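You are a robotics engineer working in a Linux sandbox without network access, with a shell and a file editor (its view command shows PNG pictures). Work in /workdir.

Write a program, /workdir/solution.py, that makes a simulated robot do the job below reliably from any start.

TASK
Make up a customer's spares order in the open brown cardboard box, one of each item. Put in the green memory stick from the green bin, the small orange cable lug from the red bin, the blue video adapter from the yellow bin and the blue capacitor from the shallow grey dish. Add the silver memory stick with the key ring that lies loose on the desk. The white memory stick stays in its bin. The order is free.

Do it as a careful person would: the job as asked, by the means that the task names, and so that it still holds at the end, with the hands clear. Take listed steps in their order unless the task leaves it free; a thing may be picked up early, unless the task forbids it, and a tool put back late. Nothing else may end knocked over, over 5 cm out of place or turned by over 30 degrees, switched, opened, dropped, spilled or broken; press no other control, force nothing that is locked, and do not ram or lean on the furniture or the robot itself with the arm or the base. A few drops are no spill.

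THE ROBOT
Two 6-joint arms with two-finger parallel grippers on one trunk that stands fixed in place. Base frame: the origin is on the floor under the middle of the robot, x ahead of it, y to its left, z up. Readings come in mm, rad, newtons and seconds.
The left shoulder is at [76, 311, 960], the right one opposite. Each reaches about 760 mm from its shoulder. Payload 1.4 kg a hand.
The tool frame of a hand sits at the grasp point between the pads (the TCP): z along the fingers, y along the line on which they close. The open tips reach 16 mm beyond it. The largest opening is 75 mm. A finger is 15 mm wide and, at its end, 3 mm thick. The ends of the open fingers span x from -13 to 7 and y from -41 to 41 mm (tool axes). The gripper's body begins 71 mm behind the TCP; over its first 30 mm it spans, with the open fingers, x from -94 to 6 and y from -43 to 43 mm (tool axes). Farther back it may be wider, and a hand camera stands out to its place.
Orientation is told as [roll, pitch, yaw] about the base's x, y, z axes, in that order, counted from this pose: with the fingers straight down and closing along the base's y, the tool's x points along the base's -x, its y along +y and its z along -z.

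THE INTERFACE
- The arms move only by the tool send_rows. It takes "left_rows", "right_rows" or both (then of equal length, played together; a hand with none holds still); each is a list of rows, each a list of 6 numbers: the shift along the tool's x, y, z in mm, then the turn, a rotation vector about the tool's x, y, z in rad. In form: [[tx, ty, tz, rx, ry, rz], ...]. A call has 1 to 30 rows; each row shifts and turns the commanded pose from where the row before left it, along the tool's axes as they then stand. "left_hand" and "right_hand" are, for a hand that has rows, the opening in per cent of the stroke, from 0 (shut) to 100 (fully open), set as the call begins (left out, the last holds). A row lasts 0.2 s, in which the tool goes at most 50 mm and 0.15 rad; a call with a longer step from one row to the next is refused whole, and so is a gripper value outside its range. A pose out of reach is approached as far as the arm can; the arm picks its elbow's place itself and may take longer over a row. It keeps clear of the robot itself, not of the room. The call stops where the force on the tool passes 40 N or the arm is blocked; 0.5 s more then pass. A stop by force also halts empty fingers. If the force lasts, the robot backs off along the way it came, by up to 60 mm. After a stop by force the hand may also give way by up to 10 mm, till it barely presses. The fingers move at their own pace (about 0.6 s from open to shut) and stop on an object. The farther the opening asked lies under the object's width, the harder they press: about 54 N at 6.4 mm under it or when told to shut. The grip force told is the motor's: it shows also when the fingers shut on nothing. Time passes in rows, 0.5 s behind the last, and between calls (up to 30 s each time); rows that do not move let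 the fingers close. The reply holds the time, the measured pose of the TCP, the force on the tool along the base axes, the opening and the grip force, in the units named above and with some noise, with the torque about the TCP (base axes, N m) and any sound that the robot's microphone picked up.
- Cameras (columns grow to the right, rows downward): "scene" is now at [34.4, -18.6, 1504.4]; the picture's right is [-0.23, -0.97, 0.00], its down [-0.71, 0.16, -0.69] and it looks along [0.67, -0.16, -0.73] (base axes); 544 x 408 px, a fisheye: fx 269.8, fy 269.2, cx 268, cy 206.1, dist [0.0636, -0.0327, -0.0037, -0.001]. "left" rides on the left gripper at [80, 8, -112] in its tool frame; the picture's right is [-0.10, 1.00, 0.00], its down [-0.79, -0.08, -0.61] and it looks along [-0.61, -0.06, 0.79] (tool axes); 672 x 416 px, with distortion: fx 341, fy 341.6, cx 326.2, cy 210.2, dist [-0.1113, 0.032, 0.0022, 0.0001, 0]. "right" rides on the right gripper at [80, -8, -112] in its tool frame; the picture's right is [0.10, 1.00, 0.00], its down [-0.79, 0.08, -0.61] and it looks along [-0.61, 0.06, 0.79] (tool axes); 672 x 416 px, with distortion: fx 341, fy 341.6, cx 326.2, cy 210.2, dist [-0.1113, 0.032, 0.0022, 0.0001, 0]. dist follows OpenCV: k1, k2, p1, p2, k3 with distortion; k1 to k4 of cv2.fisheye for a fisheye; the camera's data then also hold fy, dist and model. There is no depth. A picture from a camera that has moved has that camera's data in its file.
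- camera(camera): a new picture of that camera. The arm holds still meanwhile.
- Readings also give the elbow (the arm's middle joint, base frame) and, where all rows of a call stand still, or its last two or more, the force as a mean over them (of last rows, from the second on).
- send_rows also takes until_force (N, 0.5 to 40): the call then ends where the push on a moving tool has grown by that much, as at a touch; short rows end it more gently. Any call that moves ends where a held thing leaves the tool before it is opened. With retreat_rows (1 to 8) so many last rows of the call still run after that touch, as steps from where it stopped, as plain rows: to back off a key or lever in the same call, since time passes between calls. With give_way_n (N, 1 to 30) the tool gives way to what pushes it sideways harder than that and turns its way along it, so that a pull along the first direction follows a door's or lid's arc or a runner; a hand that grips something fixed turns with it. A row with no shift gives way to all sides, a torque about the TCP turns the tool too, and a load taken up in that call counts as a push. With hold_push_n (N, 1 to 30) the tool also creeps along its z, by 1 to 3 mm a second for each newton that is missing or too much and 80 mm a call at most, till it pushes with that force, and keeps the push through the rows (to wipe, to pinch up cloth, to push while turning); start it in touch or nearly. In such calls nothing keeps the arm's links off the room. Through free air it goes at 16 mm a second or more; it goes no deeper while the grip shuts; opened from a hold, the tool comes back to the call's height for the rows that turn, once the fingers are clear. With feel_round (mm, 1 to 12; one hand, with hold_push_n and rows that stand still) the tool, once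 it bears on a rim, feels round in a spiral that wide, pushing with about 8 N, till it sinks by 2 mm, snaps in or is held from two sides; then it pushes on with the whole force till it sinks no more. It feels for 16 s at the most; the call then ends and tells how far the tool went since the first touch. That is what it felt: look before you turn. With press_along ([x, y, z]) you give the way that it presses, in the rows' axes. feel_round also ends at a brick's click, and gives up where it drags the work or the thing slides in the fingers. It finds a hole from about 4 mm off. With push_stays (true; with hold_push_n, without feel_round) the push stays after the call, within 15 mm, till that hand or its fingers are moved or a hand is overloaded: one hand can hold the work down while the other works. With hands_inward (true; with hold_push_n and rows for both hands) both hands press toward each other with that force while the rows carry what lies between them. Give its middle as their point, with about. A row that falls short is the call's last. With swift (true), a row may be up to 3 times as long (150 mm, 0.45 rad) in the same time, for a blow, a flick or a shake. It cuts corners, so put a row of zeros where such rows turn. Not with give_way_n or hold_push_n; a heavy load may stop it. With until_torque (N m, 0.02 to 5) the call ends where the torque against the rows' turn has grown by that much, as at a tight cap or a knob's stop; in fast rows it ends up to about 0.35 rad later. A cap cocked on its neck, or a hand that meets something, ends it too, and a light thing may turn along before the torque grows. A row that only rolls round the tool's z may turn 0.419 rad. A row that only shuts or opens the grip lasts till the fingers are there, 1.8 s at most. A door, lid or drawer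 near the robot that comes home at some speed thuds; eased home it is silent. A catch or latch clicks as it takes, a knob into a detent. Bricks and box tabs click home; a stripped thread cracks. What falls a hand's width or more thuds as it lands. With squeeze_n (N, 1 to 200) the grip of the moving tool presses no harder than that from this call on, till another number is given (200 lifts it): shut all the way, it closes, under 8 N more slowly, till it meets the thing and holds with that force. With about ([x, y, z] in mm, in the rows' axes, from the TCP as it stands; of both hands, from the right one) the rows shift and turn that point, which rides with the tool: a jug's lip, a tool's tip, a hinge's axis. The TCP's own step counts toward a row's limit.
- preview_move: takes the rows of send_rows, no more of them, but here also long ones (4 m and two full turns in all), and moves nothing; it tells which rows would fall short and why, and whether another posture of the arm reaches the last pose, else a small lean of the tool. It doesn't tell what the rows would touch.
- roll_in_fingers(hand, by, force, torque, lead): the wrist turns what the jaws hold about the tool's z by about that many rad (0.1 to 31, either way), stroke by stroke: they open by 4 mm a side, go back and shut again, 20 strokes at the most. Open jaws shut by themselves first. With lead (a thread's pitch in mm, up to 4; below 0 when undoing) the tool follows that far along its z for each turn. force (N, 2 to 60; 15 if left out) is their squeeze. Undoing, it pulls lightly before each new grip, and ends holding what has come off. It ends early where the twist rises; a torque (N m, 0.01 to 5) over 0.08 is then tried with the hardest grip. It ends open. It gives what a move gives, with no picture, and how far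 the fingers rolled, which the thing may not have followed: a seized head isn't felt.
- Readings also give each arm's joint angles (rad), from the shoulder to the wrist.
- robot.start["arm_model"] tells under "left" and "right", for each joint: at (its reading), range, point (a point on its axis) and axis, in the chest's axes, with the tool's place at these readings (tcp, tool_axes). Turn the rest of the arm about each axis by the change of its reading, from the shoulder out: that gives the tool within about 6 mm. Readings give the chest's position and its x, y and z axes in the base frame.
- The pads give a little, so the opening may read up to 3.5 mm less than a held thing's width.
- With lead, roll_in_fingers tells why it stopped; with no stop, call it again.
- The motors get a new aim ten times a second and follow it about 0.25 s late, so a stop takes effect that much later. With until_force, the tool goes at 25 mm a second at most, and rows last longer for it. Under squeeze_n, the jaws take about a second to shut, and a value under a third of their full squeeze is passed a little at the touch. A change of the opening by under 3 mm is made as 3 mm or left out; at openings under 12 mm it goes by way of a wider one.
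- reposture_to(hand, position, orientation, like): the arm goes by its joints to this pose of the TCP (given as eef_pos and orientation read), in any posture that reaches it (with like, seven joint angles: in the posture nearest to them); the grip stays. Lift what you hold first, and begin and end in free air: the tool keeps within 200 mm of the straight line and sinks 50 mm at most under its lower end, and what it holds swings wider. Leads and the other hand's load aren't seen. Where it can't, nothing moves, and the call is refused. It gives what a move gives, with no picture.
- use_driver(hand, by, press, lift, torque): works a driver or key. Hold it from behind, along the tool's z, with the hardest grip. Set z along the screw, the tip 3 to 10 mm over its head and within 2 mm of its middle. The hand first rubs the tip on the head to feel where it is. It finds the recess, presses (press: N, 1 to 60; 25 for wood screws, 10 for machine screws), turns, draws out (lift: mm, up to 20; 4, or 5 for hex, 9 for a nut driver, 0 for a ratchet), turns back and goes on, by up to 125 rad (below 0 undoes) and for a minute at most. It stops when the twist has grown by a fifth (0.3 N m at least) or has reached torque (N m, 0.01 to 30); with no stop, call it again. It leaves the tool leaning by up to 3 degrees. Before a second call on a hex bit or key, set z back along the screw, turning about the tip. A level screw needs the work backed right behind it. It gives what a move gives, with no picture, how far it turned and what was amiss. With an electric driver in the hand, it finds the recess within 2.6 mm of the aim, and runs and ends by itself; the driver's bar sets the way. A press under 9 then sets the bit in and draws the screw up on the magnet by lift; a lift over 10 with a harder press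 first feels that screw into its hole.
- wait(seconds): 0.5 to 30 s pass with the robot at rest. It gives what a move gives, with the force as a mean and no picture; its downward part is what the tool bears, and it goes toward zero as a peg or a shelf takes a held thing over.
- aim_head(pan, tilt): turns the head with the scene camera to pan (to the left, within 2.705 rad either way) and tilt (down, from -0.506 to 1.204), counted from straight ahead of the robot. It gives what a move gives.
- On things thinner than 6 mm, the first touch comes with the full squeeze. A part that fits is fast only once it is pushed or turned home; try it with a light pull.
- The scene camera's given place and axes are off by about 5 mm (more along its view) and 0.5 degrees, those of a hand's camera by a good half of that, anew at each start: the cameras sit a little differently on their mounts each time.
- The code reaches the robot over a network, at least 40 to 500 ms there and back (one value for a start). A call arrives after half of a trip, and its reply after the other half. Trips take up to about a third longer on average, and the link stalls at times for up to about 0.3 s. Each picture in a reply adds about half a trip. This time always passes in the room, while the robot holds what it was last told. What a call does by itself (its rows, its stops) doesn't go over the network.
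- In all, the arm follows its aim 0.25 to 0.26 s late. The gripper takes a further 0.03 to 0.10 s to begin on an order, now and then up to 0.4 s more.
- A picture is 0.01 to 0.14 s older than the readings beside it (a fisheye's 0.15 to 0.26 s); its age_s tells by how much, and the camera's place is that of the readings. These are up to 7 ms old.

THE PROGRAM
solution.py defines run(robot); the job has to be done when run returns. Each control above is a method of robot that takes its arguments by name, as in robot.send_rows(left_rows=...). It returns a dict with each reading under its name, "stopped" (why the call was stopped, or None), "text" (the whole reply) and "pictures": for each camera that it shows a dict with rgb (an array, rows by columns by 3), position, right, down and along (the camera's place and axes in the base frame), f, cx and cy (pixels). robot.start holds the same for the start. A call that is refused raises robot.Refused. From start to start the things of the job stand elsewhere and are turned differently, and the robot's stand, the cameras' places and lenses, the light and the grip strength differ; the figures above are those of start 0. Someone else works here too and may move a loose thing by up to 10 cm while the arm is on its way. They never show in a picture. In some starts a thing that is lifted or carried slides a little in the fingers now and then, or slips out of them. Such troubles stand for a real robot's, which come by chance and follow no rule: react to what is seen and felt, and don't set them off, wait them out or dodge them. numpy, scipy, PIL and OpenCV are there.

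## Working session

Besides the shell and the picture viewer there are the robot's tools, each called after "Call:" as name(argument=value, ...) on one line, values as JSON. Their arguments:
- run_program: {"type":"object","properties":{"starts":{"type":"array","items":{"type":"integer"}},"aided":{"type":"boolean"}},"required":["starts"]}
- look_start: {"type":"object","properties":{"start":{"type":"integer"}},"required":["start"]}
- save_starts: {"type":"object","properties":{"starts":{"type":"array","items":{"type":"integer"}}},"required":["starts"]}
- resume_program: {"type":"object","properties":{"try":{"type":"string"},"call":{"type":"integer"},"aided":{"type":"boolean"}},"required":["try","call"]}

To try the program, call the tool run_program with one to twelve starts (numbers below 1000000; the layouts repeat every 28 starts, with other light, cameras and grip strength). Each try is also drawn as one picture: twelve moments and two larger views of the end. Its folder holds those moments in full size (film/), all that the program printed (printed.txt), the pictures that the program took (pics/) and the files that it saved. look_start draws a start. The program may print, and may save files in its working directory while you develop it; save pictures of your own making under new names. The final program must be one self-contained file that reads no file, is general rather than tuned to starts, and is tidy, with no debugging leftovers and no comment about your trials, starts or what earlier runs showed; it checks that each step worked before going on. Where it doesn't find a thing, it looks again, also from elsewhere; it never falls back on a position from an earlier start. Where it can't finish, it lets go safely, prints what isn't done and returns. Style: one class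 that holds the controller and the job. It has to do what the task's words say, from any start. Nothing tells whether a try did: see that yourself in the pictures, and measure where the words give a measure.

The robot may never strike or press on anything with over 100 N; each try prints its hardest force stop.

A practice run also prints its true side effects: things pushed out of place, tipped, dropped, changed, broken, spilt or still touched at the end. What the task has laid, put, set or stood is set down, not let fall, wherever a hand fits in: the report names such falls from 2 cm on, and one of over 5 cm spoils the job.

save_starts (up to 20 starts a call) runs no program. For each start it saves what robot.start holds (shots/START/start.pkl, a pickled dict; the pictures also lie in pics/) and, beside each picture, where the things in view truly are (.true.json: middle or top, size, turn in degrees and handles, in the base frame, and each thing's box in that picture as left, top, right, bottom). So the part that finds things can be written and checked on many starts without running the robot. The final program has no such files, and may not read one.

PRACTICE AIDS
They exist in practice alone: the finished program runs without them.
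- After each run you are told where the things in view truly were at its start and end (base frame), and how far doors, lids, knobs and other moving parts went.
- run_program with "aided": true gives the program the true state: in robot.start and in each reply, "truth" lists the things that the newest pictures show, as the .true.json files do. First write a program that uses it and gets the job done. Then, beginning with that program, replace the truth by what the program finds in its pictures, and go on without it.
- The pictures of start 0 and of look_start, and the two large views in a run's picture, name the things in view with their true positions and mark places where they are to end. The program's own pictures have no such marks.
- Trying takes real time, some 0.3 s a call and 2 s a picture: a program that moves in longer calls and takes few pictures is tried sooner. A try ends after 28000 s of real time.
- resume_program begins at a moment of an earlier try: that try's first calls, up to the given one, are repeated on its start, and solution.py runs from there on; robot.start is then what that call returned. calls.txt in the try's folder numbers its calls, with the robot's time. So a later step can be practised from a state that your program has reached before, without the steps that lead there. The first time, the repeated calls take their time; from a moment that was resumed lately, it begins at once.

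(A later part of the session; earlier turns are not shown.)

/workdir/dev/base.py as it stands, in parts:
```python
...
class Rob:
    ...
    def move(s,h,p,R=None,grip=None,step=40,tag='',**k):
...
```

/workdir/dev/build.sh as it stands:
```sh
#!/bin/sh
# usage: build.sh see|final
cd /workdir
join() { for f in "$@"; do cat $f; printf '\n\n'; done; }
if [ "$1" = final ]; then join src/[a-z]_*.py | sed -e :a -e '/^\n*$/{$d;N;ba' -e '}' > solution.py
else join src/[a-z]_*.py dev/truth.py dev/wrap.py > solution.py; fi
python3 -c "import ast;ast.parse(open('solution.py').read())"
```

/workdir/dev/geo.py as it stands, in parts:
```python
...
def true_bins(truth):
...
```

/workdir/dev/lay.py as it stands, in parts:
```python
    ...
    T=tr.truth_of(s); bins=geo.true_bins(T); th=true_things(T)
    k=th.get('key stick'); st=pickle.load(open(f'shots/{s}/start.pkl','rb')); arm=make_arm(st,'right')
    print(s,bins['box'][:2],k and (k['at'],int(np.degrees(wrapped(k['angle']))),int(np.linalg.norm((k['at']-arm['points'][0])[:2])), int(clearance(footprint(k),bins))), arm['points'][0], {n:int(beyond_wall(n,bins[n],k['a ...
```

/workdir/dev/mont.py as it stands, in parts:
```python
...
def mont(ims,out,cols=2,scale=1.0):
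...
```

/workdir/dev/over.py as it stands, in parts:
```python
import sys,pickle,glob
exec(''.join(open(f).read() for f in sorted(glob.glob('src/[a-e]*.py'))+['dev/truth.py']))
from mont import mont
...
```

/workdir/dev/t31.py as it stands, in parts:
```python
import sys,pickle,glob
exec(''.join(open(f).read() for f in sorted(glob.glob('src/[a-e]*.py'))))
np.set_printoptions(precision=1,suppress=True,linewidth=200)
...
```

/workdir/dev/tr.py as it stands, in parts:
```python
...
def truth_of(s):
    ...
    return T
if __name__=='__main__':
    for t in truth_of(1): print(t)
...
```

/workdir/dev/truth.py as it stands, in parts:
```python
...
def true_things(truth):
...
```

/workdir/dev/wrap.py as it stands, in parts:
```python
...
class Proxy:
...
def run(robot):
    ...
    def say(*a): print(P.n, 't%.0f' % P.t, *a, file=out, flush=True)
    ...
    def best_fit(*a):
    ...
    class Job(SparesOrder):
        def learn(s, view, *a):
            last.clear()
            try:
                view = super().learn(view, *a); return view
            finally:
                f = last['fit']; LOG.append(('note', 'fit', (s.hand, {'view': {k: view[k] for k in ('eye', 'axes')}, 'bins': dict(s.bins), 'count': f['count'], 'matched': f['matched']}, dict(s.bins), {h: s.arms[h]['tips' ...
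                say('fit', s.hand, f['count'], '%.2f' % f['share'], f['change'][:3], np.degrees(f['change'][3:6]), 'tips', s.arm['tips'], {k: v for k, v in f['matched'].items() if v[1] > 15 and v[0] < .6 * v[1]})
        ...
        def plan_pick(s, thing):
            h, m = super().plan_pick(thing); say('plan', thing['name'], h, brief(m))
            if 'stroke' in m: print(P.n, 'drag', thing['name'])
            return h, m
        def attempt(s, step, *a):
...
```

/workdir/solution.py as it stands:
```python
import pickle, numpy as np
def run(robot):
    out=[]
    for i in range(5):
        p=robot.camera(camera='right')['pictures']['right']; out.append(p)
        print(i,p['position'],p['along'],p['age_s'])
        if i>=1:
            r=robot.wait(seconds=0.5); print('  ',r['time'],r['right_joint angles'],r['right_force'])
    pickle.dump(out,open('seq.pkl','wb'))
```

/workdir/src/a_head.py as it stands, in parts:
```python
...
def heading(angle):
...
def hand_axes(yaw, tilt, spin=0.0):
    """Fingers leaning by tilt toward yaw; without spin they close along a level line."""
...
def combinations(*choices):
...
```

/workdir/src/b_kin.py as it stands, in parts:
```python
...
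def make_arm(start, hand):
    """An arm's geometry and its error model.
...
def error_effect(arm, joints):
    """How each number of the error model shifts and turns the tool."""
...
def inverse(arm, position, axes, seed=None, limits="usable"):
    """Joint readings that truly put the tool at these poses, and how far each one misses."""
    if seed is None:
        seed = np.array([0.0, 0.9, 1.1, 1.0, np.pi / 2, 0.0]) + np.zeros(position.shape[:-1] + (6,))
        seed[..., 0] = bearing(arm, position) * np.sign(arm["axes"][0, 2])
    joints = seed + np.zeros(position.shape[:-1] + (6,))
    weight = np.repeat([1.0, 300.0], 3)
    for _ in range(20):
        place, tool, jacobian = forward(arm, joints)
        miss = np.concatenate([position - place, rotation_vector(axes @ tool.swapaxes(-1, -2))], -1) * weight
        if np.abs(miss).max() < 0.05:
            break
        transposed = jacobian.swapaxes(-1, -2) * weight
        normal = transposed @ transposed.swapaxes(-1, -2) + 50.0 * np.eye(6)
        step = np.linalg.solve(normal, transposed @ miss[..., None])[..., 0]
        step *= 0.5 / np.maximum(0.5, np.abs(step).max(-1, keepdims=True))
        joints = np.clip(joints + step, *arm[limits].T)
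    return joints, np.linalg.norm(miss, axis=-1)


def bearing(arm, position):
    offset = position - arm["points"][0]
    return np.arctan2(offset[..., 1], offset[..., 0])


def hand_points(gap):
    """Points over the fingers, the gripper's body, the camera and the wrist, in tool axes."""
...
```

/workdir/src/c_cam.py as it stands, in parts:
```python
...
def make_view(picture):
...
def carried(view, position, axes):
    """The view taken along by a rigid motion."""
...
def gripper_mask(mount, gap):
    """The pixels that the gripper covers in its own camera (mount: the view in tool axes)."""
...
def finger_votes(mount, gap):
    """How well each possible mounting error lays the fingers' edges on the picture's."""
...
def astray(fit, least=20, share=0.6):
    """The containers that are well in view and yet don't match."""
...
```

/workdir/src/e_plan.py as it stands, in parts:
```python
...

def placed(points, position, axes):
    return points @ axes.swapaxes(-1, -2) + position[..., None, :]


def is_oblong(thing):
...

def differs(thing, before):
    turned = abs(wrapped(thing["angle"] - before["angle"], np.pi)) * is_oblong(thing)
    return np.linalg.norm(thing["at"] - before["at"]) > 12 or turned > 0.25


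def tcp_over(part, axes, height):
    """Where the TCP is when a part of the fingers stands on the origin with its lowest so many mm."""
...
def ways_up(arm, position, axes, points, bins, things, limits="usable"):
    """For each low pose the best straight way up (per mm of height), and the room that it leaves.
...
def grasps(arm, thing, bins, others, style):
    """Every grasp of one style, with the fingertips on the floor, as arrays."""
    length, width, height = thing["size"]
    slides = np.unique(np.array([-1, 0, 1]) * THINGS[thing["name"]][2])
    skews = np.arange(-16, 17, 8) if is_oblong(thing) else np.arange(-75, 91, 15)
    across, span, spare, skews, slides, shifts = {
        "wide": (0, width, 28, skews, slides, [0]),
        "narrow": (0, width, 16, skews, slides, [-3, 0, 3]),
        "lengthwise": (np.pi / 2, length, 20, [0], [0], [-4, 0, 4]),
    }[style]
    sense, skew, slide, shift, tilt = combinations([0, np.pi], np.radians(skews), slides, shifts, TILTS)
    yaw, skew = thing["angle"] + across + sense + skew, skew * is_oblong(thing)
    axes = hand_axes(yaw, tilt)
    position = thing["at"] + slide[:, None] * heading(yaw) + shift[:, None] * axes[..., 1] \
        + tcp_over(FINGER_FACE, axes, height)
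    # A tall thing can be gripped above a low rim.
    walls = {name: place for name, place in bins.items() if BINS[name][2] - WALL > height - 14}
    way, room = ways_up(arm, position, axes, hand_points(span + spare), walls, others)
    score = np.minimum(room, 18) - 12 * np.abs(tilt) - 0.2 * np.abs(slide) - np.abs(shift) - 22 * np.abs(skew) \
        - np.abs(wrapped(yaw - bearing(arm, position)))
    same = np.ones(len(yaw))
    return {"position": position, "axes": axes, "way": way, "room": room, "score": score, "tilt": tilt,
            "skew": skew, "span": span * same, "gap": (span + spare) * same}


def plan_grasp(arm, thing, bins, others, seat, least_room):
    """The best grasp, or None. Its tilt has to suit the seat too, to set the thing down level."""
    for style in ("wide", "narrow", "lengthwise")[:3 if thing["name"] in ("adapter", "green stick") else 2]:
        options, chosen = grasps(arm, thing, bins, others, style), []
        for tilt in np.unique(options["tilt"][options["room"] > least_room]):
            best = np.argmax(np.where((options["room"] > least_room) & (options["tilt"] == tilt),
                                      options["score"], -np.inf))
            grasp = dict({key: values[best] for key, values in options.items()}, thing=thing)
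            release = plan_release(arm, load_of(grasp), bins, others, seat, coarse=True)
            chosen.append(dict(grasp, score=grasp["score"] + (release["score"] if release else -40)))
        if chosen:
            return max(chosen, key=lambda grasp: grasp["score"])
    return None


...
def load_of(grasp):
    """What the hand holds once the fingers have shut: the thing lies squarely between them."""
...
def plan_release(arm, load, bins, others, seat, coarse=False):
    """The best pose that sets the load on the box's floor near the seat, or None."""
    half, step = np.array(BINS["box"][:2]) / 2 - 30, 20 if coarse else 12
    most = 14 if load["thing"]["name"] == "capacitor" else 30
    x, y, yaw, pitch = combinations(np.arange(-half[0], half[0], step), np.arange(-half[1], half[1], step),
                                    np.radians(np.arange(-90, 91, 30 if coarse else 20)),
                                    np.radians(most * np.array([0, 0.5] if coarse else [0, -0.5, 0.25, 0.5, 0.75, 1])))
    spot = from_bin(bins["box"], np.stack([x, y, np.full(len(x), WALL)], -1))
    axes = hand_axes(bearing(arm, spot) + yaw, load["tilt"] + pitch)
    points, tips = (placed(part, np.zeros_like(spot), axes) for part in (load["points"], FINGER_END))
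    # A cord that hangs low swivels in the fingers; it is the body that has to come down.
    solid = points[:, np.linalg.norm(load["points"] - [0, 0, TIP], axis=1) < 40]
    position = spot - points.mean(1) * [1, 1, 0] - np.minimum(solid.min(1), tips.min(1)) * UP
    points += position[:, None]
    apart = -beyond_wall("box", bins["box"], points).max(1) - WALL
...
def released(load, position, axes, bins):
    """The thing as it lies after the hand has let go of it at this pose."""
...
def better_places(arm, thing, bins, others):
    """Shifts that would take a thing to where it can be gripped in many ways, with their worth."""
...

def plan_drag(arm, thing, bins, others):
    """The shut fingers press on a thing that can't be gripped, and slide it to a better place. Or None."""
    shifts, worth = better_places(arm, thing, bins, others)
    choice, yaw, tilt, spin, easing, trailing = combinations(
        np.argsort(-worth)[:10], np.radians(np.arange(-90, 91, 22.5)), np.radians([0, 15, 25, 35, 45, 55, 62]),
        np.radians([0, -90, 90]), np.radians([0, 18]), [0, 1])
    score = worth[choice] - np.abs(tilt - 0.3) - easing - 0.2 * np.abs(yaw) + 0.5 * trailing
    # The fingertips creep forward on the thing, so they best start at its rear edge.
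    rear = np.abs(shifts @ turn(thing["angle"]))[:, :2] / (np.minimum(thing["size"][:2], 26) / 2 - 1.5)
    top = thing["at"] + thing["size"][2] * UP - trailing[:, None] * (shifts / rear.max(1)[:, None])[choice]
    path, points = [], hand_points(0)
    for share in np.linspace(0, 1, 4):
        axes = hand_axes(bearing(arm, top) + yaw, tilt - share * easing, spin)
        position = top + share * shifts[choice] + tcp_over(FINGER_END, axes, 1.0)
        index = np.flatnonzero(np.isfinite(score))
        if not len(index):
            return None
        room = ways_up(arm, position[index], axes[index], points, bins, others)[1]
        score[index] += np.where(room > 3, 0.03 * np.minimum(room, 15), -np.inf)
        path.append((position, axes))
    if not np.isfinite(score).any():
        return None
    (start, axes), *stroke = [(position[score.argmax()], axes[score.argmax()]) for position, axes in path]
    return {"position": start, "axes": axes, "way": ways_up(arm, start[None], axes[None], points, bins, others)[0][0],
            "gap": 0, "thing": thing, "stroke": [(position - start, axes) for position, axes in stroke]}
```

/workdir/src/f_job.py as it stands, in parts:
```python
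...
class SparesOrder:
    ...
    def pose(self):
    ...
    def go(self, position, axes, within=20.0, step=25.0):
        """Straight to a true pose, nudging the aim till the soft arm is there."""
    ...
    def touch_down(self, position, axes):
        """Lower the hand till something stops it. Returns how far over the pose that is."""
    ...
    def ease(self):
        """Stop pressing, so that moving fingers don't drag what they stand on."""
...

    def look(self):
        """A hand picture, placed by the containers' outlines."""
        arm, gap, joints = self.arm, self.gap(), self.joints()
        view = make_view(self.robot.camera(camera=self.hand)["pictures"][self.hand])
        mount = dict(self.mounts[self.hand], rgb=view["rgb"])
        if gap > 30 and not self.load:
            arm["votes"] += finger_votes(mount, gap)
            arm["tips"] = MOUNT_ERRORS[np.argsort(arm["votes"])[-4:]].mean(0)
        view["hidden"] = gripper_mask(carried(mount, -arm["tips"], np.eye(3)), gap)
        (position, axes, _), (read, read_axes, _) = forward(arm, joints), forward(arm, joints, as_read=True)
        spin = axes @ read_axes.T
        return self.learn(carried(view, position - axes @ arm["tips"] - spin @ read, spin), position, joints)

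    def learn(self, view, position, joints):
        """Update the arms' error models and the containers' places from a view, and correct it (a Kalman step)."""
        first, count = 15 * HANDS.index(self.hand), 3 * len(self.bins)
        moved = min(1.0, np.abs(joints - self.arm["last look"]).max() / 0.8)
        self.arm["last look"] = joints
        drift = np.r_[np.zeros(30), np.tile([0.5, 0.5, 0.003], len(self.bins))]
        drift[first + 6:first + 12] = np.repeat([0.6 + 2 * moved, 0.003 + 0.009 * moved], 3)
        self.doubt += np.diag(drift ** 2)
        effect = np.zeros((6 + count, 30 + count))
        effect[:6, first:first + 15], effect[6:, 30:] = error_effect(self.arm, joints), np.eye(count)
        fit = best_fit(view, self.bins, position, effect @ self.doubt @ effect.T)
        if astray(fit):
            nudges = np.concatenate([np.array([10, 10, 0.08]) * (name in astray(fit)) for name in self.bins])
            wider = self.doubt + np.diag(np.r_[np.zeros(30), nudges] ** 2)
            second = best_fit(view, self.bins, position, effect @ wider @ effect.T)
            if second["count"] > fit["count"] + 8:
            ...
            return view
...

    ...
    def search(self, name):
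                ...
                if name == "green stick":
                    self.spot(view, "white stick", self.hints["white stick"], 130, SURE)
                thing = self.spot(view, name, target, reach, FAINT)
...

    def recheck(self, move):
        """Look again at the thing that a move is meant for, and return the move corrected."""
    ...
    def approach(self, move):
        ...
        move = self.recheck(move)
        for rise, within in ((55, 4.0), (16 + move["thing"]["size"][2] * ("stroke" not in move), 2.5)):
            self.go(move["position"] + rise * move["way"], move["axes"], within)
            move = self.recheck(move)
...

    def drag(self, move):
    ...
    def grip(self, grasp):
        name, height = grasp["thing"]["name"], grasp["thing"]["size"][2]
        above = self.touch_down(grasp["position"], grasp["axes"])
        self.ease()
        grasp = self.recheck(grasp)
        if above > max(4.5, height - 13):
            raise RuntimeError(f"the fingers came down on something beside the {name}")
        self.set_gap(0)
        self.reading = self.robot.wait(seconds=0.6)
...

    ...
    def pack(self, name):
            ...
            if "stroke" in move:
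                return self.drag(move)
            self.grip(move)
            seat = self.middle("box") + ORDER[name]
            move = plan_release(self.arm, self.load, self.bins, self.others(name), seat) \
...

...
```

View /workdir/view/m.png

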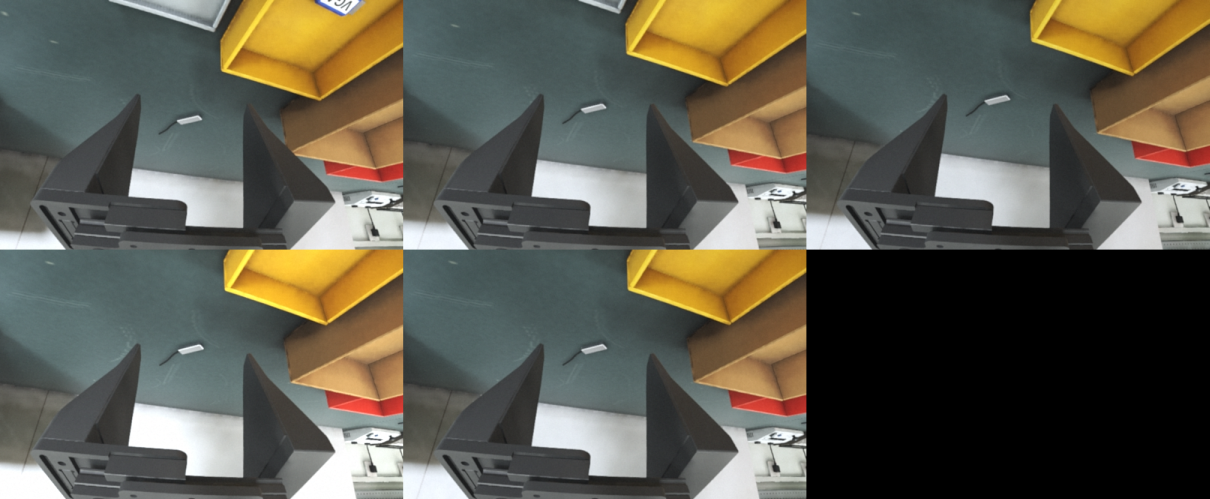

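```bash
cd /workdir; cp -r src dev/src_014; python3 - <<'E'
import re
def sub(path, old, new):
    s=open(path).read(); assert s.count(old)==1,(path,old,s.count(old)); open(path,'w').write(s.replace(old,new))

# IK: joints at a limit stay there
sub('src/b_kin.py','''    weight = np.repeat([1.0, 300.0], 3)
''','''    weight, (low, high) = np.repeat([1.0, 300.0], 3), arm[limits].T
''')
sub('src/b_kin.py','''        normal = transposed @ transposed.swapaxes(-1, -2) + 50.0 * np.eye(6)
        step = np.linalg.solve(normal, transposed @ miss[..., None])[..., 0]
        step *= 0.5 / np.maximum(0.5, np.abs(step).max(-1, keepdims=True))
        joints = np.clip(joints + step, *arm[limits].T)
''','''        step = damped_step(transposed, miss)
        at_limit = np.where(step < 0, joints <= low, joints >= high)
        step = damped_step(transposed * ~at_limit[..., None], miss)
        joints = np.clip(joints + step * 0.5 / np.maximum(0.5, np.abs(step).max(-1, keepdims=True)), low, high)
''')
sub('src/b_kin.py','''def bearing(arm, position):''','''def damped_step(transposed, miss):
    normal = transposed @ transposed.swapaxes(-1, -2) + 50.0 * np.eye(6)
    return np.linalg.solve(normal, transposed @ miss[..., None])[..., 0]


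def bearing(arm, position):''')

# looks keep the elbow bent
sub('src/e_plan.py','''    cost = np.arccos(-sight[:, 2]) + 0.5 * tilt + 0.3 * np.abs(yaw - swing) + np.abs(slant - np.radians(24)) \\
        + inverse(arm, position, axes)[1]
''','''    joints, miss = inverse(arm, position, axes)
    cost = np.arccos(-sight[:, 2]) + 0.5 * tilt + 0.3 * np.abs(yaw - swing) + np.abs(slant - np.radians(24)) \\
        + miss + np.maximum(0.9 - joints[:, 2], 0)
''')

# tall things are gripped clear of the floor
sub('src/e_plan.py','''    """Every grasp of one style, with the fingertips on the floor, as arrays."""
    length, width, height = thing["size"]
''','''    """Every grasp of one style, as arrays. The fingertips stand on the floor unless the thing is tall."""
    length, width, height = thing["size"]
    lift = 8.0 * is_tall(thing)
''')
sub('src/e_plan.py','''        + tcp_over(FINGER_FACE, axes, height)
    # A tall thing can be gripped above a low rim.
    walls = {name: place for name, place in bins.items() if BINS[name][2] - WALL > height - 14}
''','''        + tcp_over(FINGER_FACE, axes, height - lift) + lift * UP
    walls = {name: place for name, place in bins.items() if BINS[name][2] - WALL > lift}
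''')
sub('src/e_plan.py','''def differs(thing, before):''','''def is_tall(thing):
    return thing["size"][2] > 20


def differs(thing, before):''')
sub('src/e_plan.py','''    for style in ("wide", "narrow", "lengthwise")[:3 if thing["name"] in ("adapter", "green stick") else 2]:
''','''    for style in ("wide", "narrow", "lengthwise")[:3 if is_oblong(thing) and thing["name"] != "key stick" else 2]:
''')
sub('src/e_plan.py','''            chosen.append(dict(grasp, score=grasp["score"] + (release["score"] if release else -40)))
''','''            if release or least_room < 0:
                chosen.append(dict(grasp, score=grasp["score"] + (release["score"] if release else -40)))
''')
sub('src/e_plan.py','''np.radians(most * np.array([0, 0.5] if coarse else [0, -0.5, 0.25, 0.5, 0.75, 1])))''',
 '''np.radians(most * np.arange(-0.5, 1.1, 0.5 if coarse else 0.25)))''')

s=open('src/e_plan.py').read()
s=s[:s.index('def plan_drag')]+'''def plan_drag(arm, thing, bins, others):
    """The shut fingers slide a thing that can't be gripped to a better place. Or None.

    They best rake it from the floor behind a long side; failing that they press on its top.
    """
    shifts, worth = better_places(arm, thing, bins, others)
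    _, width, height = thing["size"]
    choice, behind, yaw, tilt, spin, easing = combinations(
        np.arange(len(shifts)), [0, width / 2 - 2, width / 2 + 12], np.radians(np.arange(-90, 91, 22.5)),
        np.radians([0, 15, 25, 35, 45, 55, 62]), np.radians([0, -90, 90]), np.radians([0, 18]))
    push, rakes = (shifts / np.linalg.norm(shifts, axis=1, keepdims=True))[choice], behind > width / 2
    oblique = np.abs(push @ heading(thing["angle"])) * is_oblong(thing)
    score = worth[choice] - np.abs(tilt - 0.3) - easing - 0.2 * np.abs(yaw) \\
        + np.where(rakes, 4 - 1.5 * oblique, 0.5 * np.sign(behind) - 6 * np.maximum(tilt - 0.6, 0))
    foot = thing["at"] - behind[:, None] * push + np.outer(~rakes, height * UP)
    stroke = shifts[choice] + 8 * rakes[:, None] * push
    index, points = np.flatnonzero(~rakes | (oblique < 0.6)), hand_points(0)
    for batch in np.array_split(index[np.argsort(-score[index])], len(index) // 1500 + 1):
        path = []
        for share in np.linspace(0, 1, 4):
            if len(batch):
                axes = hand_axes(bearing(arm, thing["at"]) + yaw[batch], (tilt - share * easing)[batch], spin[batch])
                position = (foot + share * stroke)[batch] + tcp_over(FINGER_END, axes, 1.0)
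                ways, room = ways_up(arm, position, axes, points, bins, others)
                score[batch] += 0.03 * np.minimum(room, 15)
                batch, path = batch[room > 3], [[part[room > 3] for part in step]
                                                for step in path + [(position, axes, ways)]]
        if len(batch):
            (start, axes, way), *rest = [[part[score[batch].argmax()] for part in step] for step in path]
            return {"position": start, "axes": axes, "way": way, "gap": 0, "thing": thing,
                    "stroke": [(position - start, axes) for position, axes, _ in rest]}
    return None
'''
open('src/e_plan.py','w').write(s)

s=open('src/f_job.py').read()
a,b=s.index('    def look(self):'),s.index('        if astray(fit):')
s=s[:a]+'''    def picture(self):
        """A hand picture, placed where the arm's error model has the camera."""
        arm, gap = self.arm, self.gap()
        picture = self.robot.camera(camera=self.hand)["pictures"][self.hand]
        mount = dict(self.mounts[self.hand], rgb=make_view(picture)["rgb"])
        if gap > 30 and not self.load:
            arm["votes"] += finger_votes(mount, gap)
            arm["tips"] = MOUNT_ERRORS[np.argsort(arm["votes"])[-4:]].mean(0)
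        mount = carried(mount, -arm["tips"], np.eye(3))
        return carried(dict(mount, hidden=gripper_mask(mount, gap)), *self.pose())

    def look(self):
        """A hand picture fitted to the containers, which updates their places and the error models (a Kalman step)."""
        first, count, joints = 15 * HANDS.index(self.hand), 3 * len(self.bins), self.joints()
        moved = min(1.0, np.abs(joints - self.arm["last look"]).max() / 0.8)
        self.arm["last look"] = joints
        drift = np.r_[np.zeros(30), np.tile([0.5, 0.5, 0.003], len(self.bins))]
        drift[first + 6:first + 12] = np.repeat([0.6 + 2 * moved, 0.003 + 0.009 * moved], 3)
        self.doubt += np.diag(drift ** 2)
        effect = np.zeros((6 + count, 30 + count))
        effect[:6, first:first + 15], effect[6:, 30:] = error_effect(self.arm, joints), np.eye(count)
        for pause in (0, 1.0):  # the hand may still swing though its readings are steady
            if pause:
                self.reading = self.robot.wait(seconds=pause)
            view, position = self.picture(), self.pose()[0]
            fit = best_fit(view, self.bins, position, effect @ self.doubt @ effect.T)
            if fit["share"] > 0.7 or fit["shown"] < 20:
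                break
'''+s[b:]
open('src/f_job.py','w').write(s)

sub('src/f_job.py','''        name, height = grasp["thing"]["name"], grasp["thing"]["size"][2]
        above = self.touch_down(grasp["position"], grasp["axes"])
        self.ease()
        grasp = self.recheck(grasp)
        if above > max(4.5, height - 13):
            raise RuntimeError(f"the fingers came down on something beside the {name}")
''','''        name = grasp["thing"]["name"]
        if is_tall(grasp["thing"]):
            self.go(grasp["position"], grasp["axes"], within=3.0, step=8.0)
        elif self.touch_down(grasp["position"], grasp["axes"]) < 4.5:
            self.ease()
        else:
            raise RuntimeError(f"the fingers came down on something beside the {name}")
''')
sub('src/f_job.py','''        for rise, within in ((55, 4.0), (16 + move["thing"]["size"][2] * ("stroke" not in move), 2.5)):
''','''        for rise, within in ((55, 4.0), (16 + min(move["thing"]["size"][2], 16), 2.5)):
''')
sub('src/f_job.py','''                return self.drag(move)
''','''                self.drag(move)
                raise RuntimeError(f"the {name} had to be dragged before it could be gripped")
''')
sub('dev/wrap.py','''        def learn(s, view, *a):
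            last.clear()
            try:
                view = super().learn(view, *a); return view
            finally:
''','''        def picture(s):
            if 'fit' in last: say('   retake', last['fit']['count'], '%.2f' % last['fit']['share'])
            last.clear(); last['view'] = super().picture(); return last['view']
        def look(s):
            last.clear()
            try:
                view = super().look(); return view
            except RuntimeError:
                view = last['view']; raise
            finally:
''')
sub('dev/wrap.py','''            if 'stroke' in m: print(P.n, 'drag', thing['name'])
''','')
E
cat > dev/t13.py <<'E'
import sys,time,pickle,glob
exec(''.join(open(f).read() for f in sorted(glob.glob('src/[a-e]*.py'))+['dev/truth.py']))
import geo,tr
np.set_printoptions(precision=0,suppress=True,linewidth=200)
T_=lambda m:np.degrees(np.arccos(-m['axes'][2,2]))
def scene(s):
    st=pickle.load(open(f'shots/{s}/start.pkl','rb')); T=tr.truth_of(s); bins=geo.true_bins(T); things=true_things(T)
    for n,rel,a in(('adapter',(-40,-167),np.pi/2),('capacitor',(-40,-285),0.),('lug',(150,190),0.),('green stick',(-30,197),np.pi/2),('white stick',(-30,277),np.pi/2)):
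        things[n]={'name':n,'at':np.r_[bins['box'][:2]+rel,764],'angle':a,'size':THINGS[n][1]}
    return {h:make_arm(st,h) for h in HANDS},bins,things
def pick(arms,thing,bins,others,seat):
    hs=sorted(HANDS,key=lambda h:np.linalg.norm(thing['at']-arms[h]['points'][0]))
    for i,plan in enumerate((lambda a:plan_grasp(a,thing,bins,others,seat,5),lambda a:plan_drag(a,thing,bins,others),lambda a:plan_grasp(a,thing,bins,others,seat,-1))):
        for h in hs:
            m=plan(arms[h])
            if m: return h,m,i
    return None,None,3
def describe(arm,m):
    tip=m['position']+m['axes']@[0,0,TIP]; q=inverse(arm,m['position'],m['axes'])[0]
    return ' %s%s t%.0f lv%.1f el%.2f'%('RAKE' if tip[2]<m['thing']['at'][2]+5.5 else 'PRESS',m['stroke'][-1][0][:2],T_(m),abs(m['axes'][2,1]),q[2])
if __name__=='__main__':
  for s in map(int,sys.argv[1:]):
    arms,bins,things=scene(s)
    txt='%2d %s'%(s,bins['box'][:2]); t=time.time()
    for name in ORDER:
        others=[v for k,v in things.items() if k!=name]
        seat=np.r_[bins['box'][:2],764]+ORDER[name]
        for k in range(4):
            h,g,i=pick(arms,things[name],bins,others,seat)
            if i!=1: break
            txt+=describe(arms[h],g)
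            things[name]=dict(things[name],at=things[name]['at']+g['stroke'][-1][0]*[.93,.93,0])
        if g is None or i==1: txt+=' NO GRASP '+name; continue
        load=load_of(g); r=plan_release(arms[h],load,bins,others,seat)
        txt+=' |%s%s t%.0f s%.0f r%.0f'%(name[:3],h[0].upper(),T_(g),np.degrees(g['skew']),g['room'])
        if r is None: txt+=' NO RELEASE'; continue
        things[name]=released(load,r['position'],r['axes'],bins)
        txt+='>t%.0f'%T_(r)
    print(txt.replace('. ',' ').replace('.]',']'),'%.0fs'%(time.time()-t),flush=True)
E
export OMP_NUM_THREADS=1 OPENBLAS_NUM_THREADS=1; (python3 dev/t13.py 1 2 6 10 12 13 0 > /tmp/a.txt 2>&1 &  python3 dev/t13.py 15 20 21 26 27 16 5 > /tmp/b.txt 2>&1; wait); cat /tmp/a.txt /tmp/b.txt
```

```text
 1 [470  80] RAKE[-146  -60] t45 lv0.7 el1.08 |keyR t25 s0 r17>t25 |adaR t14 s0 r25>t14 |capR t0 s0 r22>t0 |greL t0 s0 r23>t0 |lugL t25 s0 r25>t25 16s
 2 [420 130] RAKE[-112 -112] t45 lv0.7 el0.86 |keyR t35 s0 r18>t35 |adaR t14 s0 r25>t14 |capR t20 s0 r25>t20 |greL t0 s0 r25>t0 |lugL t14 s0 r25>t14 16s
 6 [420  80] RAKE[-146  -60] t35 lv0.6 el0.87 |keyR t14 s0 r25>t14 |adaR t0 s0 r19>t0 |capR t0 s0 r22>t0 |greL t0 s0 r23>t0 |lugL t14 s0 r25>t14 18s
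10 [470 130] RAKE[ -60 -146] t45 lv0.7 el0.71 |keyR t35 s8 r25>t35 |adaR t25 s0 r25>t25 |capR t14 s0 r25>t14 |greL t0 s0 r25>t0 |lugL t25 s0 r25>t25 16s
12 [470  30] RAKE[-146  -60] t35 lv0.6 el0.76 |keyR t14 s0 r18>t14 |adaR t0 s0 r19>t0 |capR t0 s0 r25>t0 |greL t0 s0 r23>t0 |lugL t25 s0 r24>t25 16s
13 [470 130] RAKE[-158    0] t35 lv0.6 el0.78 |keyR t40 s0 r19>t47 |adaR t20 s0 r25>t20 |capR t30 s0 r25>t30 |greL t0 s0 r25>t0 |lugL t25 s0 r25>t25 18s
 0 [520  80] |keyR t35 s0 r25>t42 |adaR t20 s0 r25>t20 |capR t30 s0 r25>t30 |greL t7 s0 r25>t7 |lugL t35 s0 r22>t35 13s
15 [520 130] RAKE[ -60 -146] t35 lv0.6 el0.80 |keyR t30 s0 r19>t52 |adaR t30 s0 r25>t30 |capR t25 s0 r25>t21 |greL t0 s0 r25>t0 |lugL t35 s0 r22>t35 19s
20 [520  80] RAKE[-112 -112] t45 lv0.7 el0.81 |keyR t25 s0 r19>t25 |adaR t25 s0 r25>t25 |capR t14 s0 r25>t14 |greL t14 s0 r25>t14 |lugL t40 s0 r21>t40 15s
21 [470 130] RAKE[-112 -112] t45 lv0.7 el0.70 |keyR t25 s16 r14>t40 |adaR t20 s0 r25>t20 |capR t20 s0 r25>t16 |greL t0 s0 r25>t0 |lugL t25 s0 r25>t25 16s
26 [470 130] RAKE[ -60 -146] t45 lv0.7 el1.03 |keyR t30 s0 r25>t45 |adaR t20 s0 r25>t20 |capR t30 s0 r25>t30 |greL t0 s0 r25>t0 |lugL t25 s0 r25>t25 18s
27 [470  30] RAKE[   0 -158] t45 lv0.0 el0.79 |keyR t30 s0 r15>t30 |adaR t7 s0 r25>t7 |capR t0 s0 r25>t0 |greL t0 s0 r23>t0 |lugL t25 s0 r23>t25 14s
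16 [470  30] |keyR t25 s-8 r6>t25 |adaR t0 s0 r19>t0 |capR t0 s0 r25>t0 |greL t0 s0 r23>t0 |lugL t25 s0 r24>t25 15s
 5 [470 130] |keyR t45 s16 r9>t45 |adaR t25 s0 r25>t25 |capR t14 s0 r25>t14 |greL t0 s0 r25>t0 |lugL t25 s0 r25>t25 14s
```

```bash
cd /workdir; sh dev/build.sh see
```

```text
(no output)
```

Call:
run_program(starts=[38,49,48,55,30,54], aided=true)

```text
start 38: the program ran to its end; ended at 345 s after 191 calls; force stops 0; side effects: none; picture: runs/016_start38/film.png
truly, at the start (base frame, mm): memory stick middle [440.0, 327.0, 768.0], turned -180.0 degrees; shipping box middle [470.0, 130.0, 795.0], turned -180.0 degrees; cable lug middle [620.0, 320.0, 769.0], turned -178.0 degrees; video adapter middle [430.0, -37.0, 771.0], turned -180.0 degrees; capacitor middle [430.0, -155.0, 776.0], turned -180.0 degrees; keyring memory stick middle [735.0, -36.0, 763.0], turned 71.0 degrees; parts dish middle [430.0, -155.0, 766.0], turned -180.0 degrees; untested bin middle [430.0, -40.0, 780.0], turned -180.0 degrees; passed bin middle [440.0, 340.0, 785.0], turned -180.0 degrees; memory stick middle [440.0, 407.0, 768.0], turned 180.0 degrees; aluminium laptop power button middle [703.0, -426.0, 781.0], slid to -0.0 (shut 0.0, open 2.0); aluminium laptop middle [600.0, -580.0, 770.0], turned -90.0 degrees; failed bin middle [620.0, 350.0, 785.0], turned 180.0 degrees
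truly, at the end (base frame, mm): memory stick middle [477.0, 173.0, 768.0], turned 42.0 degrees; shipping box middle [470.0, 130.0, 795.0], turned 180.0 degrees; cable lug middle [536.0, 169.0, 769.0], turned 109.0 degrees; video adapter middle [420.0, 152.0, 771.0], turned 112.0 degrees; keyring memory stick middle [486.0, 110.0, 767.0], turned 86.0 degrees; memory stick middle [440.0, 407.0, 768.0], turned -180.0 degrees; passed bin middle [440.0, 340.0, 785.0], turned -180.0 degrees; parts dish middle [430.0, -155.0, 766.0], turned 180.0 degrees; aluminium laptop middle [600.0, -580.0, 770.0], turned -90.0 degrees; failed bin middle [620.0, 350.0, 785.0], turned -180.0 degrees
truly, parts that move: aluminium laptop power button slides from 0 (shut) to 2 (open) mm: -0 at the start, -0 to -0 on the way, -0 at the end
27 the key stick had to be dragged before it could be gripped
The order is complete.
calls 191 time 345 cpu 56

start 49: the program ran to its end; ended at 327 s after 201 calls; force stops 0; side effects: none; picture: runs/016_start49/film.png
truly, at the start (base frame, mm): memory stick middle [440.0, 327.0, 768.0], turned 180.0 degrees; shipping box middle [470.0, 130.0, 795.0], turned 180.0 degrees; cable lug middle [620.0, 320.0, 769.0], turned -178.0 degrees; video adapter middle [430.0, -37.0, 771.0], turned 180.0 degrees; capacitor middle [430.0, -155.0, 776.0], turned 180.0 degrees; keyring memory stick middle [677.0, -43.0, 763.0], turned -144.0 degrees; untested bin middle [430.0, -40.0, 780.0], turned 180.0 degrees; parts dish middle [430.0, -155.0, 766.0], turned 180.0 degrees; memory stick middle [440.0, 407.0, 768.0], turned 180.0 degrees; passed bin middle [440.0, 340.0, 785.0], turned 180.0 degrees
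truly, at the end (base frame, mm): memory stick middle [415.0, 171.0, 768.0], turned 40.0 degrees; shipping box middle [469.0, 131.0, 795.0], turned 180.0 degrees; cable lug middle [513.0, 175.0, 769.0], turned 119.0 degrees; video adapter middle [429.0, 106.0, 771.0], turned 168.0 degrees; capacitor middle [395.0, 94.0, 776.0], turned 158.0 degrees; keyring memory stick middle [513.0, 106.0, 767.0], turned -78.0 degrees; memory stick middle [440.0, 407.0, 768.0], turned 180.0 degrees; passed bin middle [440.0, 340.0, 785.0], turned 180.0 degrees; parts dish middle [430.0, -155.0, 766.0], turned 180.0 degrees; failed bin middle [621.0, 350.0, 785.0], turned -180.0 degrees; aluminium laptop middle [600.0, -580.0, 770.0], turned -90.0 degrees
truly, parts that move: aluminium laptop power button slides from 0 (shut) to 2 (open) mm: -0 at the start, -0 to -0 on the way, -0 at the end
26 the key stick had to be dragged before it could be gripped
107 the capacitor isn't where it was
The order is complete.
calls 201 time 327 cpu 59

start 48: the program ran to its end; ended at 387 s after 208 calls; force stops 0; side effects: none; picture: runs/016_start48/film.png
truly, at the start (base frame, mm): memory stick middle [490.0, 277.0, 768.0], turned 180.0 degrees; shipping box middle [520.0, 80.0, 795.0], turned 180.0 degrees; video adapter middle [480.0, -87.0, 771.0], turned 180.0 degrees; capacitor middle [480.0, -205.0, 776.0], turned 180.0 degrees; keyring memory stick middle [748.0, -145.0, 763.0], turned 47.0 degrees; untested bin middle [480.0, -90.0, 780.0], turned 180.0 degrees; memory stick middle [490.0, 357.0, 768.0], turned 180.0 degrees; parts dish middle [480.0, -205.0, 766.0], turned 180.0 degrees; passed bin middle [490.0, 290.0, 785.0], turned 180.0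 degrees
truly, at the end (base frame, mm): memory stick middle [553.0, 113.0, 768.0], turned -141.0 degrees; shipping box middle [522.0, 80.0, 795.0], turned 180.0 degrees; cable lug middle [608.0, 138.0, 769.0], turned 82.0 degrees; video adapter middle [490.0, 102.0, 771.0], turned 102.0 degrees; capacitor middle [443.0, 35.0, 776.0], turned -175.0 degrees; keyring memory stick middle [524.0, 56.0, 767.0], turned 78.0 degrees; memory stick middle [490.0, 357.0, 768.0], turned 180.0 degrees; passed bin middle [490.0, 290.0, 785.0], turned 180.0 degrees; parts dish middle [480.0, -205.0, 766.0], turned 180.0 degrees
truly, parts that move: aluminium laptop power button slides from 0 (shut) to 2 (open) mm: -0 at the start, -0 to -0 on the way, -0 at the end
27 the key stick had to be dragged before it could be gripped
69 the adapter isn't where it was
The order is complete.
calls 208 time 386 cpu 65

start 55: the program ran to its end; ended at 303 s after 174 calls; force stops 0; side effects: none; picture: runs/016_start55/film.png
truly, at the start (base frame, mm): memory stick middle [440.0, 227.0, 768.0], turned 180.0 degrees; shipping box middle [470.0, 30.0, 795.0], turned 180.0 degrees; video adapter middle [430.0, -137.0, 771.0], turned 180.0 degrees; capacitor middle [430.0, -255.0, 776.0], turned 180.0 degrees; keyring memory stick middle [660.0, -70.0, 763.0], turned 58.0 degrees; untested bin middle [430.0, -140.0, 780.0], turned 180.0 degrees; memory stick middle [440.0, 307.0, 768.0], turned 180.0 degrees; parts dish middle [430.0, -255.0, 766.0], turned 180.0 degrees; passed bin middle [440.0, 240.0, 785.0], turned 180.0 degrees
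truly, at the end (base frame, mm): memory stick middle [414.0, 72.0, 768.0], turned -133.0 degrees; shipping box middle [470.0, 30.0, 795.0], turned 180.0 degrees; cable lug middle [515.0, 71.0, 769.0], turned 89.0 degrees; video adapter middle [542.0, 10.0, 771.0], turned 93.0 degrees; capacitor middle [404.0, -11.0, 776.0], turned -144.0 degrees; keyring memory stick middle [660.0, -70.0, 763.0], turned 58.0 degrees; memory stick middle [440.0, 307.0, 768.0], turned 180.0 degrees; parts dish middle [430.0, -255.0, 766.0], turned 180.0 degrees; passed bin middle [440.0, 240.0, 785.0], turned 180.0 degrees; untested bin middle [430.0, -140.0, 780.0], turned 180.0 degrees
truly, parts that move: aluminium laptop power button slides from 0 (shut) to 2 (open) mm: -0 at the start, -0 to -0 on the way, -0 at the end
21 the key stick isn't where it was
The order is complete.
calls 174 time 303 cpu 57

start 30: the program ran to its end; ended at 354 s after 192 calls; force stops 0; side effects: none; picture: runs/016_start30/film.png
truly, at the start (base frame, mm): memory stick middle [390.0, 327.0, 768.0], turned -180.0 degrees; shipping box middle [420.0, 130.0, 795.0], turned -180.0 degrees; video adapter middle [380.0, -37.0, 771.0], turned -180.0 degrees; capacitor middle [380.0, -155.0, 776.0], turned -180.0 degrees; keyring memory stick middle [661.0, -57.0, 763.0], turned -137.0 degrees; parts dish middle [380.0, -155.0, 766.0], turned -180.0 degrees; untested bin middle [380.0, -40.0, 780.0], turned -180.0 degrees; memory stick middle [390.0, 407.0, 768.0], turned 180.0 degrees; passed bin middle [390.0, 340.0, 785.0], turned -180.0 degrees; aluminium laptop middle [550.0, -580.0, 770.0], turned -90.0 degrees; aluminium laptop lid middle [745.0, -580.0, 903.0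], turned to 118.3 degrees (shut 0.0, open 112.0); failed bin middle [570.0, 350.0, 785.0], turned 180.0 degrees
truly, at the end (base frame, mm): memory stick middle [366.0, 171.0, 768.0], turned 38.0 degrees; shipping box middle [420.0, 130.0, 795.0], turned 180.0 degrees; cable lug middle [465.0, 162.0, 769.0], turned 172.0 degrees; video adapter middle [392.0, 106.0, 771.0], turned 150.0 degrees; capacitor middle [341.0, 87.0, 776.0], turned 174.0 degrees; keyring memory stick middle [448.0, 92.0, 767.0], turned -75.0 degrees; memory stick middle [390.0, 407.0, 768.0], turned 180.0 degrees; passed bin middle [390.0, 340.0, 785.0], turned 180.0 degrees; failed bin middle [570.0, 350.0, 785.0], turned -180.0 degrees; aluminium laptop middle [550.0, -580.0, 770.0], turned -90.0 degrees; parts dish middle [380.0, -155.0, 766.0], turned -180.0 degrees
truly, parts that move: aluminium laptop lid turns from 0 (shut) to 112 (open) degrees: 118.3 at the start, 118.3 to 118.3 on the way, 118.3 at the end; aluminium laptop power button slides from 0 (shut) to 2 (open) mm: -0 at the start, -0 to -0 on the way, -0 at the end
35 the key stick had to be dragged before it could be gripped
The order is complete.
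calls 192 time 354 cpu 52

start 54: the program ran to its end; ended at 291 s after 179 calls; force stops 0; side effects: none; picture: runs/016_start54/film.png
truly, at the start (base frame, mm): memory stick middle [440.0, 327.0, 768.0], turned 180.0 degrees; shipping box middle [470.0, 130.0, 795.0], turned 180.0 degrees; cable lug middle [620.0, 320.0, 769.0], turned -178.0 degrees; video adapter middle [430.0, -37.0, 771.0], turned 180.0 degrees; capacitor middle [430.0, -155.0, 776.0], turned 180.0 degrees; keyring memory stick middle [638.0, -59.0, 763.0], turned -100.0 degrees; untested bin middle [430.0, -40.0, 780.0], turned 180.0 degrees; parts dish middle [430.0, -155.0, 766.0], turned 180.0 degrees; memory stick middle [440.0, 407.0, 768.0], turned 180.0 degrees; passed bin middle [440.0, 340.0, 785.0], turned 180.0 degrees
truly, at the end (base frame, mm): memory stick middle [416.0, 169.0, 768.0], turned 41.0 degrees; shipping box middle [470.0, 130.0, 795.0], turned 180.0 degrees; cable lug middle [514.0, 174.0, 769.0], turned -169.0 degrees; video adapter middle [457.0, 102.0, 771.0], turned 88.0 degrees; capacitor middle [396.0, 88.0, 776.0], turned 153.0 degrees; keyring memory stick middle [511.0, 91.0, 767.0], turned -79.0 degrees; memory stick middle [441.0, 407.0, 768.0], turned -180.0 degrees; passed bin middle [441.0, 340.0, 785.0], turned -180.0 degrees; parts dish middle [430.0, -155.0, 766.0], turned 180.0 degrees; failed bin middle [620.0, 350.0, 785.0], turned 180.0 degrees; aluminium laptop middle [600.0, -580.0, 770.0], turned -90.0 degrees
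truly, parts that move: aluminium laptop power button slides from 0 (shut) to 2 (open) mm: -0 at the start, -0 to -0 on the way, -0 at the end
56 the adapter isn't where it was
The order is complete.
calls 179 time 291 cpu 48
```

```bash
cd /workdir; grep -v "^[0-9]* t[0-9]*    go" runs/016_start55/notes.txt | awk '$1<=60' | cut -c1-190; grep "key stick" runs/016_start55/notes.txt | tail -3 | cut -c1-190
```

```text
4 t6 spot key stick r330 L0.31 [ 345.2 -166.9  760. ] 75 None -1  err [-290.  -107.3    0. ] -73
4 t6 survey {'box': array([479. ,  30.3,   0. ]), 'green': array([446.8, 241.8,   0. ]), 'red': array([635.5, 255.6,   0. ]), 'yellow': array([ 442.1, -146.8,   -0. ]), 'dish': array([ 443.8
6 t10 fit right 299 0.98 [ 8.9 -0.4  4.3] [ 3.2 -2.6  2.9] tips [0.  0.  3.5] {}
8 t14 fit right 146 0.78 [ 1.5  0.7 -0.7] [-0.2  0.2 -0.1] tips [0.  0.  3.5] {}
10 t19 fit right 96 0.86 [-0.9  2.2 -0.9] [-0.  -0.1  0.1] tips [0.  0.  3.5] {}
12 t23 fit right 209 0.94 [-0.8 -1.6  0.5] [-0.2 -0.  -0.2] tips [0.  0.  3.5] {}
12 t23 spot key stick r150 L0.67 [ 444.2 -139.   764. ] 86 yellow 1  err [-188.2  -74.9    4. ] -61
14 t27 fit right 185 0.90 [-0.7  1.7 -1.8] [ 0.1 -0.   0.3] tips [0.  0.  3.5] {'dish': (20, 34)}
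14 t27 spot key stick r40 L0.64 [ 441.8 -140.9  764. ] 92 yellow -1  err [-190.6  -77.3    4. ] -56
14 t27 plan key stick right (array([ 442. , -146.2,  780.9]), 'tilt 30', {'room': 25.0, 'score': 33.7, 'skew': 0.0, 'gap': 42.0}, '')
16 t33 fit right 188 0.82 [ 0.2 -3.  -0.5] [-0.6 -0.1 -0.1] tips [0.  0.  3.5] {'yellow': (44, 74)}
16 t33 spot key stick r15 L0.52 [ 436.9 -139.3  764. ] 263 yellow 1  err [-196.3  -74.6    4. ] -64
20 t39    retake 136 0.64
21 t39 fit right 146 0.69 [ 0.  -0.4 -0.1] [-0.1 -0.3 -0.2] tips [-0.2  0.   4.5] {'yellow': (43, 79)}
21 t39 spot key stick r15 L0.37 [ 411.8 -121.   764. ] 288 yellow 1  err [-221.5  -56.3    4. ] -40
21 t39 spot key stick r130 L0.55 [ 408.9 -117.5  764. ] 86 yellow -1  err [-224.3  -52.7    4. ] -61
21 t39 SETBACK the key stick isn't where it was
24 t46 fit right 193 0.91 [ 1.8  0.5 -0.2] [ 0.7 -0.3 -0.3] tips [-0.2  0.   4.5] {}
24 t46 spot key stick r150 L0.57 [ 416.4 -123.9  764. ] 92 yellow -1  err [-216.9  -59.6    4. ] -56
26 t48 fit right 206 0.95 [ 0.2  0.2 -0.5] [-0.2  0.2  0.1] tips [0.  0.  3.5] {}
26 t48 spot key stick r40 L0.64 [ 417.  -123.3  764. ] 88 yellow -1  err [-216.3  -59.3    4. ] -59
26 t48 plan key stick right (array([ 416.9, -128.6,  780.9]), 'tilt 30', {'room': 18.2, 'score': 33.9, 'skew': 0.0, 'gap': 42.0}, '')
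28 t55 fit right 187 0.86 [ 0.9 -1.   0.6] [-0.3 -0.1  0.2] tips [-0.2  0.   4.5] {}
28 t55 spot key stick r15 L0.44 [ 411.  -123.7  764. ] 82 yellow -1  err [-222.4  -60.     4. ] -65
31 t58 fit right 143 0.76 [ 0.4 -0.4 -0.5] [ 0.1 -0.2 -0. ] tips [-0.2  0.   4.5] {}
31 t58 spot key stick r15 L0.44 [ 411.  -121.4  764. ] 261 yellow -1  err [-222.5  -57.7    4. ] -66
34 t62    retake 54 0.45
35 t62 fit right 67 0.56 [ 0.  -0.3 -0.2] [-0.  0. -0.] tips [-0.2  0.   4.5] {'box': (22, 38), 'red': (10, 27)}
35 t62 spot key stick r15 L0.48 [ 410.5 -118.2  764. ] 266 yellow -1  err [-222.3  -57.5    4. ] -61
37 t66    touch [-0.8  2.6 -1.7] lag [ 3.4  3.  12.3] [-0.5, -1.2, 5.5]
39 t70    gap 0 17.5
42 t74 plan release (array([544.4,   7.1, 780.9]), 'tilt 30', {'score': 24.0}, '')
44 t78 fit right 152 0.96 [ 1.3  2.  -0.9] [-0.2  0.  -0.2] tips [-0.2  0.   4.5] {}
47 t86 fit right 122 0.98 [-0.7 -0.8 -0.3] [-0.2  0.1  0. ] tips [-0.2  0.   4.5] {}
50 t91    touch [ 3.9  2.7 -1. ] lag [ 2.9  3.3 13.1] [1.2, 1.4, 1.5]
52 t94    gap 29.5 29.7
55 t96 fit right 155 0.99 [ 0.5 -0.2 -0.1] [ 0.  -0.1 -0.2] tips [-0.2  0.   4.5] {}
55 t96 spot key stick r40 L0.40 [561.8  10.2 764. ] 0 box 1  err [-70.4  72.5   4. ] 31
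57 t99 fit right 197 0.94 [1.4 0.7 1.1] [ 0.5 -0.1  0.2] tips [-0.2  0.   4.5] {}
57 t99 spot adapter r150 L0.00 [364.1   0.2 764. ] -6 box   err [-185.2   -8.8    0. ] -9
59 t103 fit right 84 0.86 [ 0.2 -1.4  0.4] [-0.2  0.  -0.3] tips [-0.2  0.   4.5] {}
59 t103 spot adapter r150 L0.17 [528.2   3.3 764. ] 253 box   err [-21.   -5.7   0. ] 70
35 t62 spot key stick r15 L0.48 [ 410.5 -118.2  764. ] 266 yellow -1  err [-222.3  -57.5    4. ] -61
55 t96 spot key stick r40 L0.40 [561.8  10.2 764. ] 0 box 1  err [-70.4  72.5   4. ] 31
171 t293 spot key stick r30 L0.53 [558.7   3.7 764. ] 4 box 1  err [-73.6  67.1   4. ] 35
```

```bash
cd /workdir; python3 - <<'E'
import pickle,numpy as np,cv2,sys
sys.path.insert(0,'dev')
from mont import mont
L=pickle.load(open('runs/016_start55/log.pkl','rb')); n=0; ims=[]
for e in L[1:]:
    if e[0]=='note': continue
    n+=1
    if e[0]=='camera' and n in (4,6,14,171):
        im=np.ascontiguousarray(np.uint8(e[2]['pictures'][e[1]['camera']]['rgb'])[...,::-1])
        if n==4: im=cv2.resize(im[60:268,130:466],(672,416),interpolation=cv2.INTER_CUBIC)
        ims.append(im)
mont(ims,'view/m.png',2,1)
E
```

```text
(no output)
```

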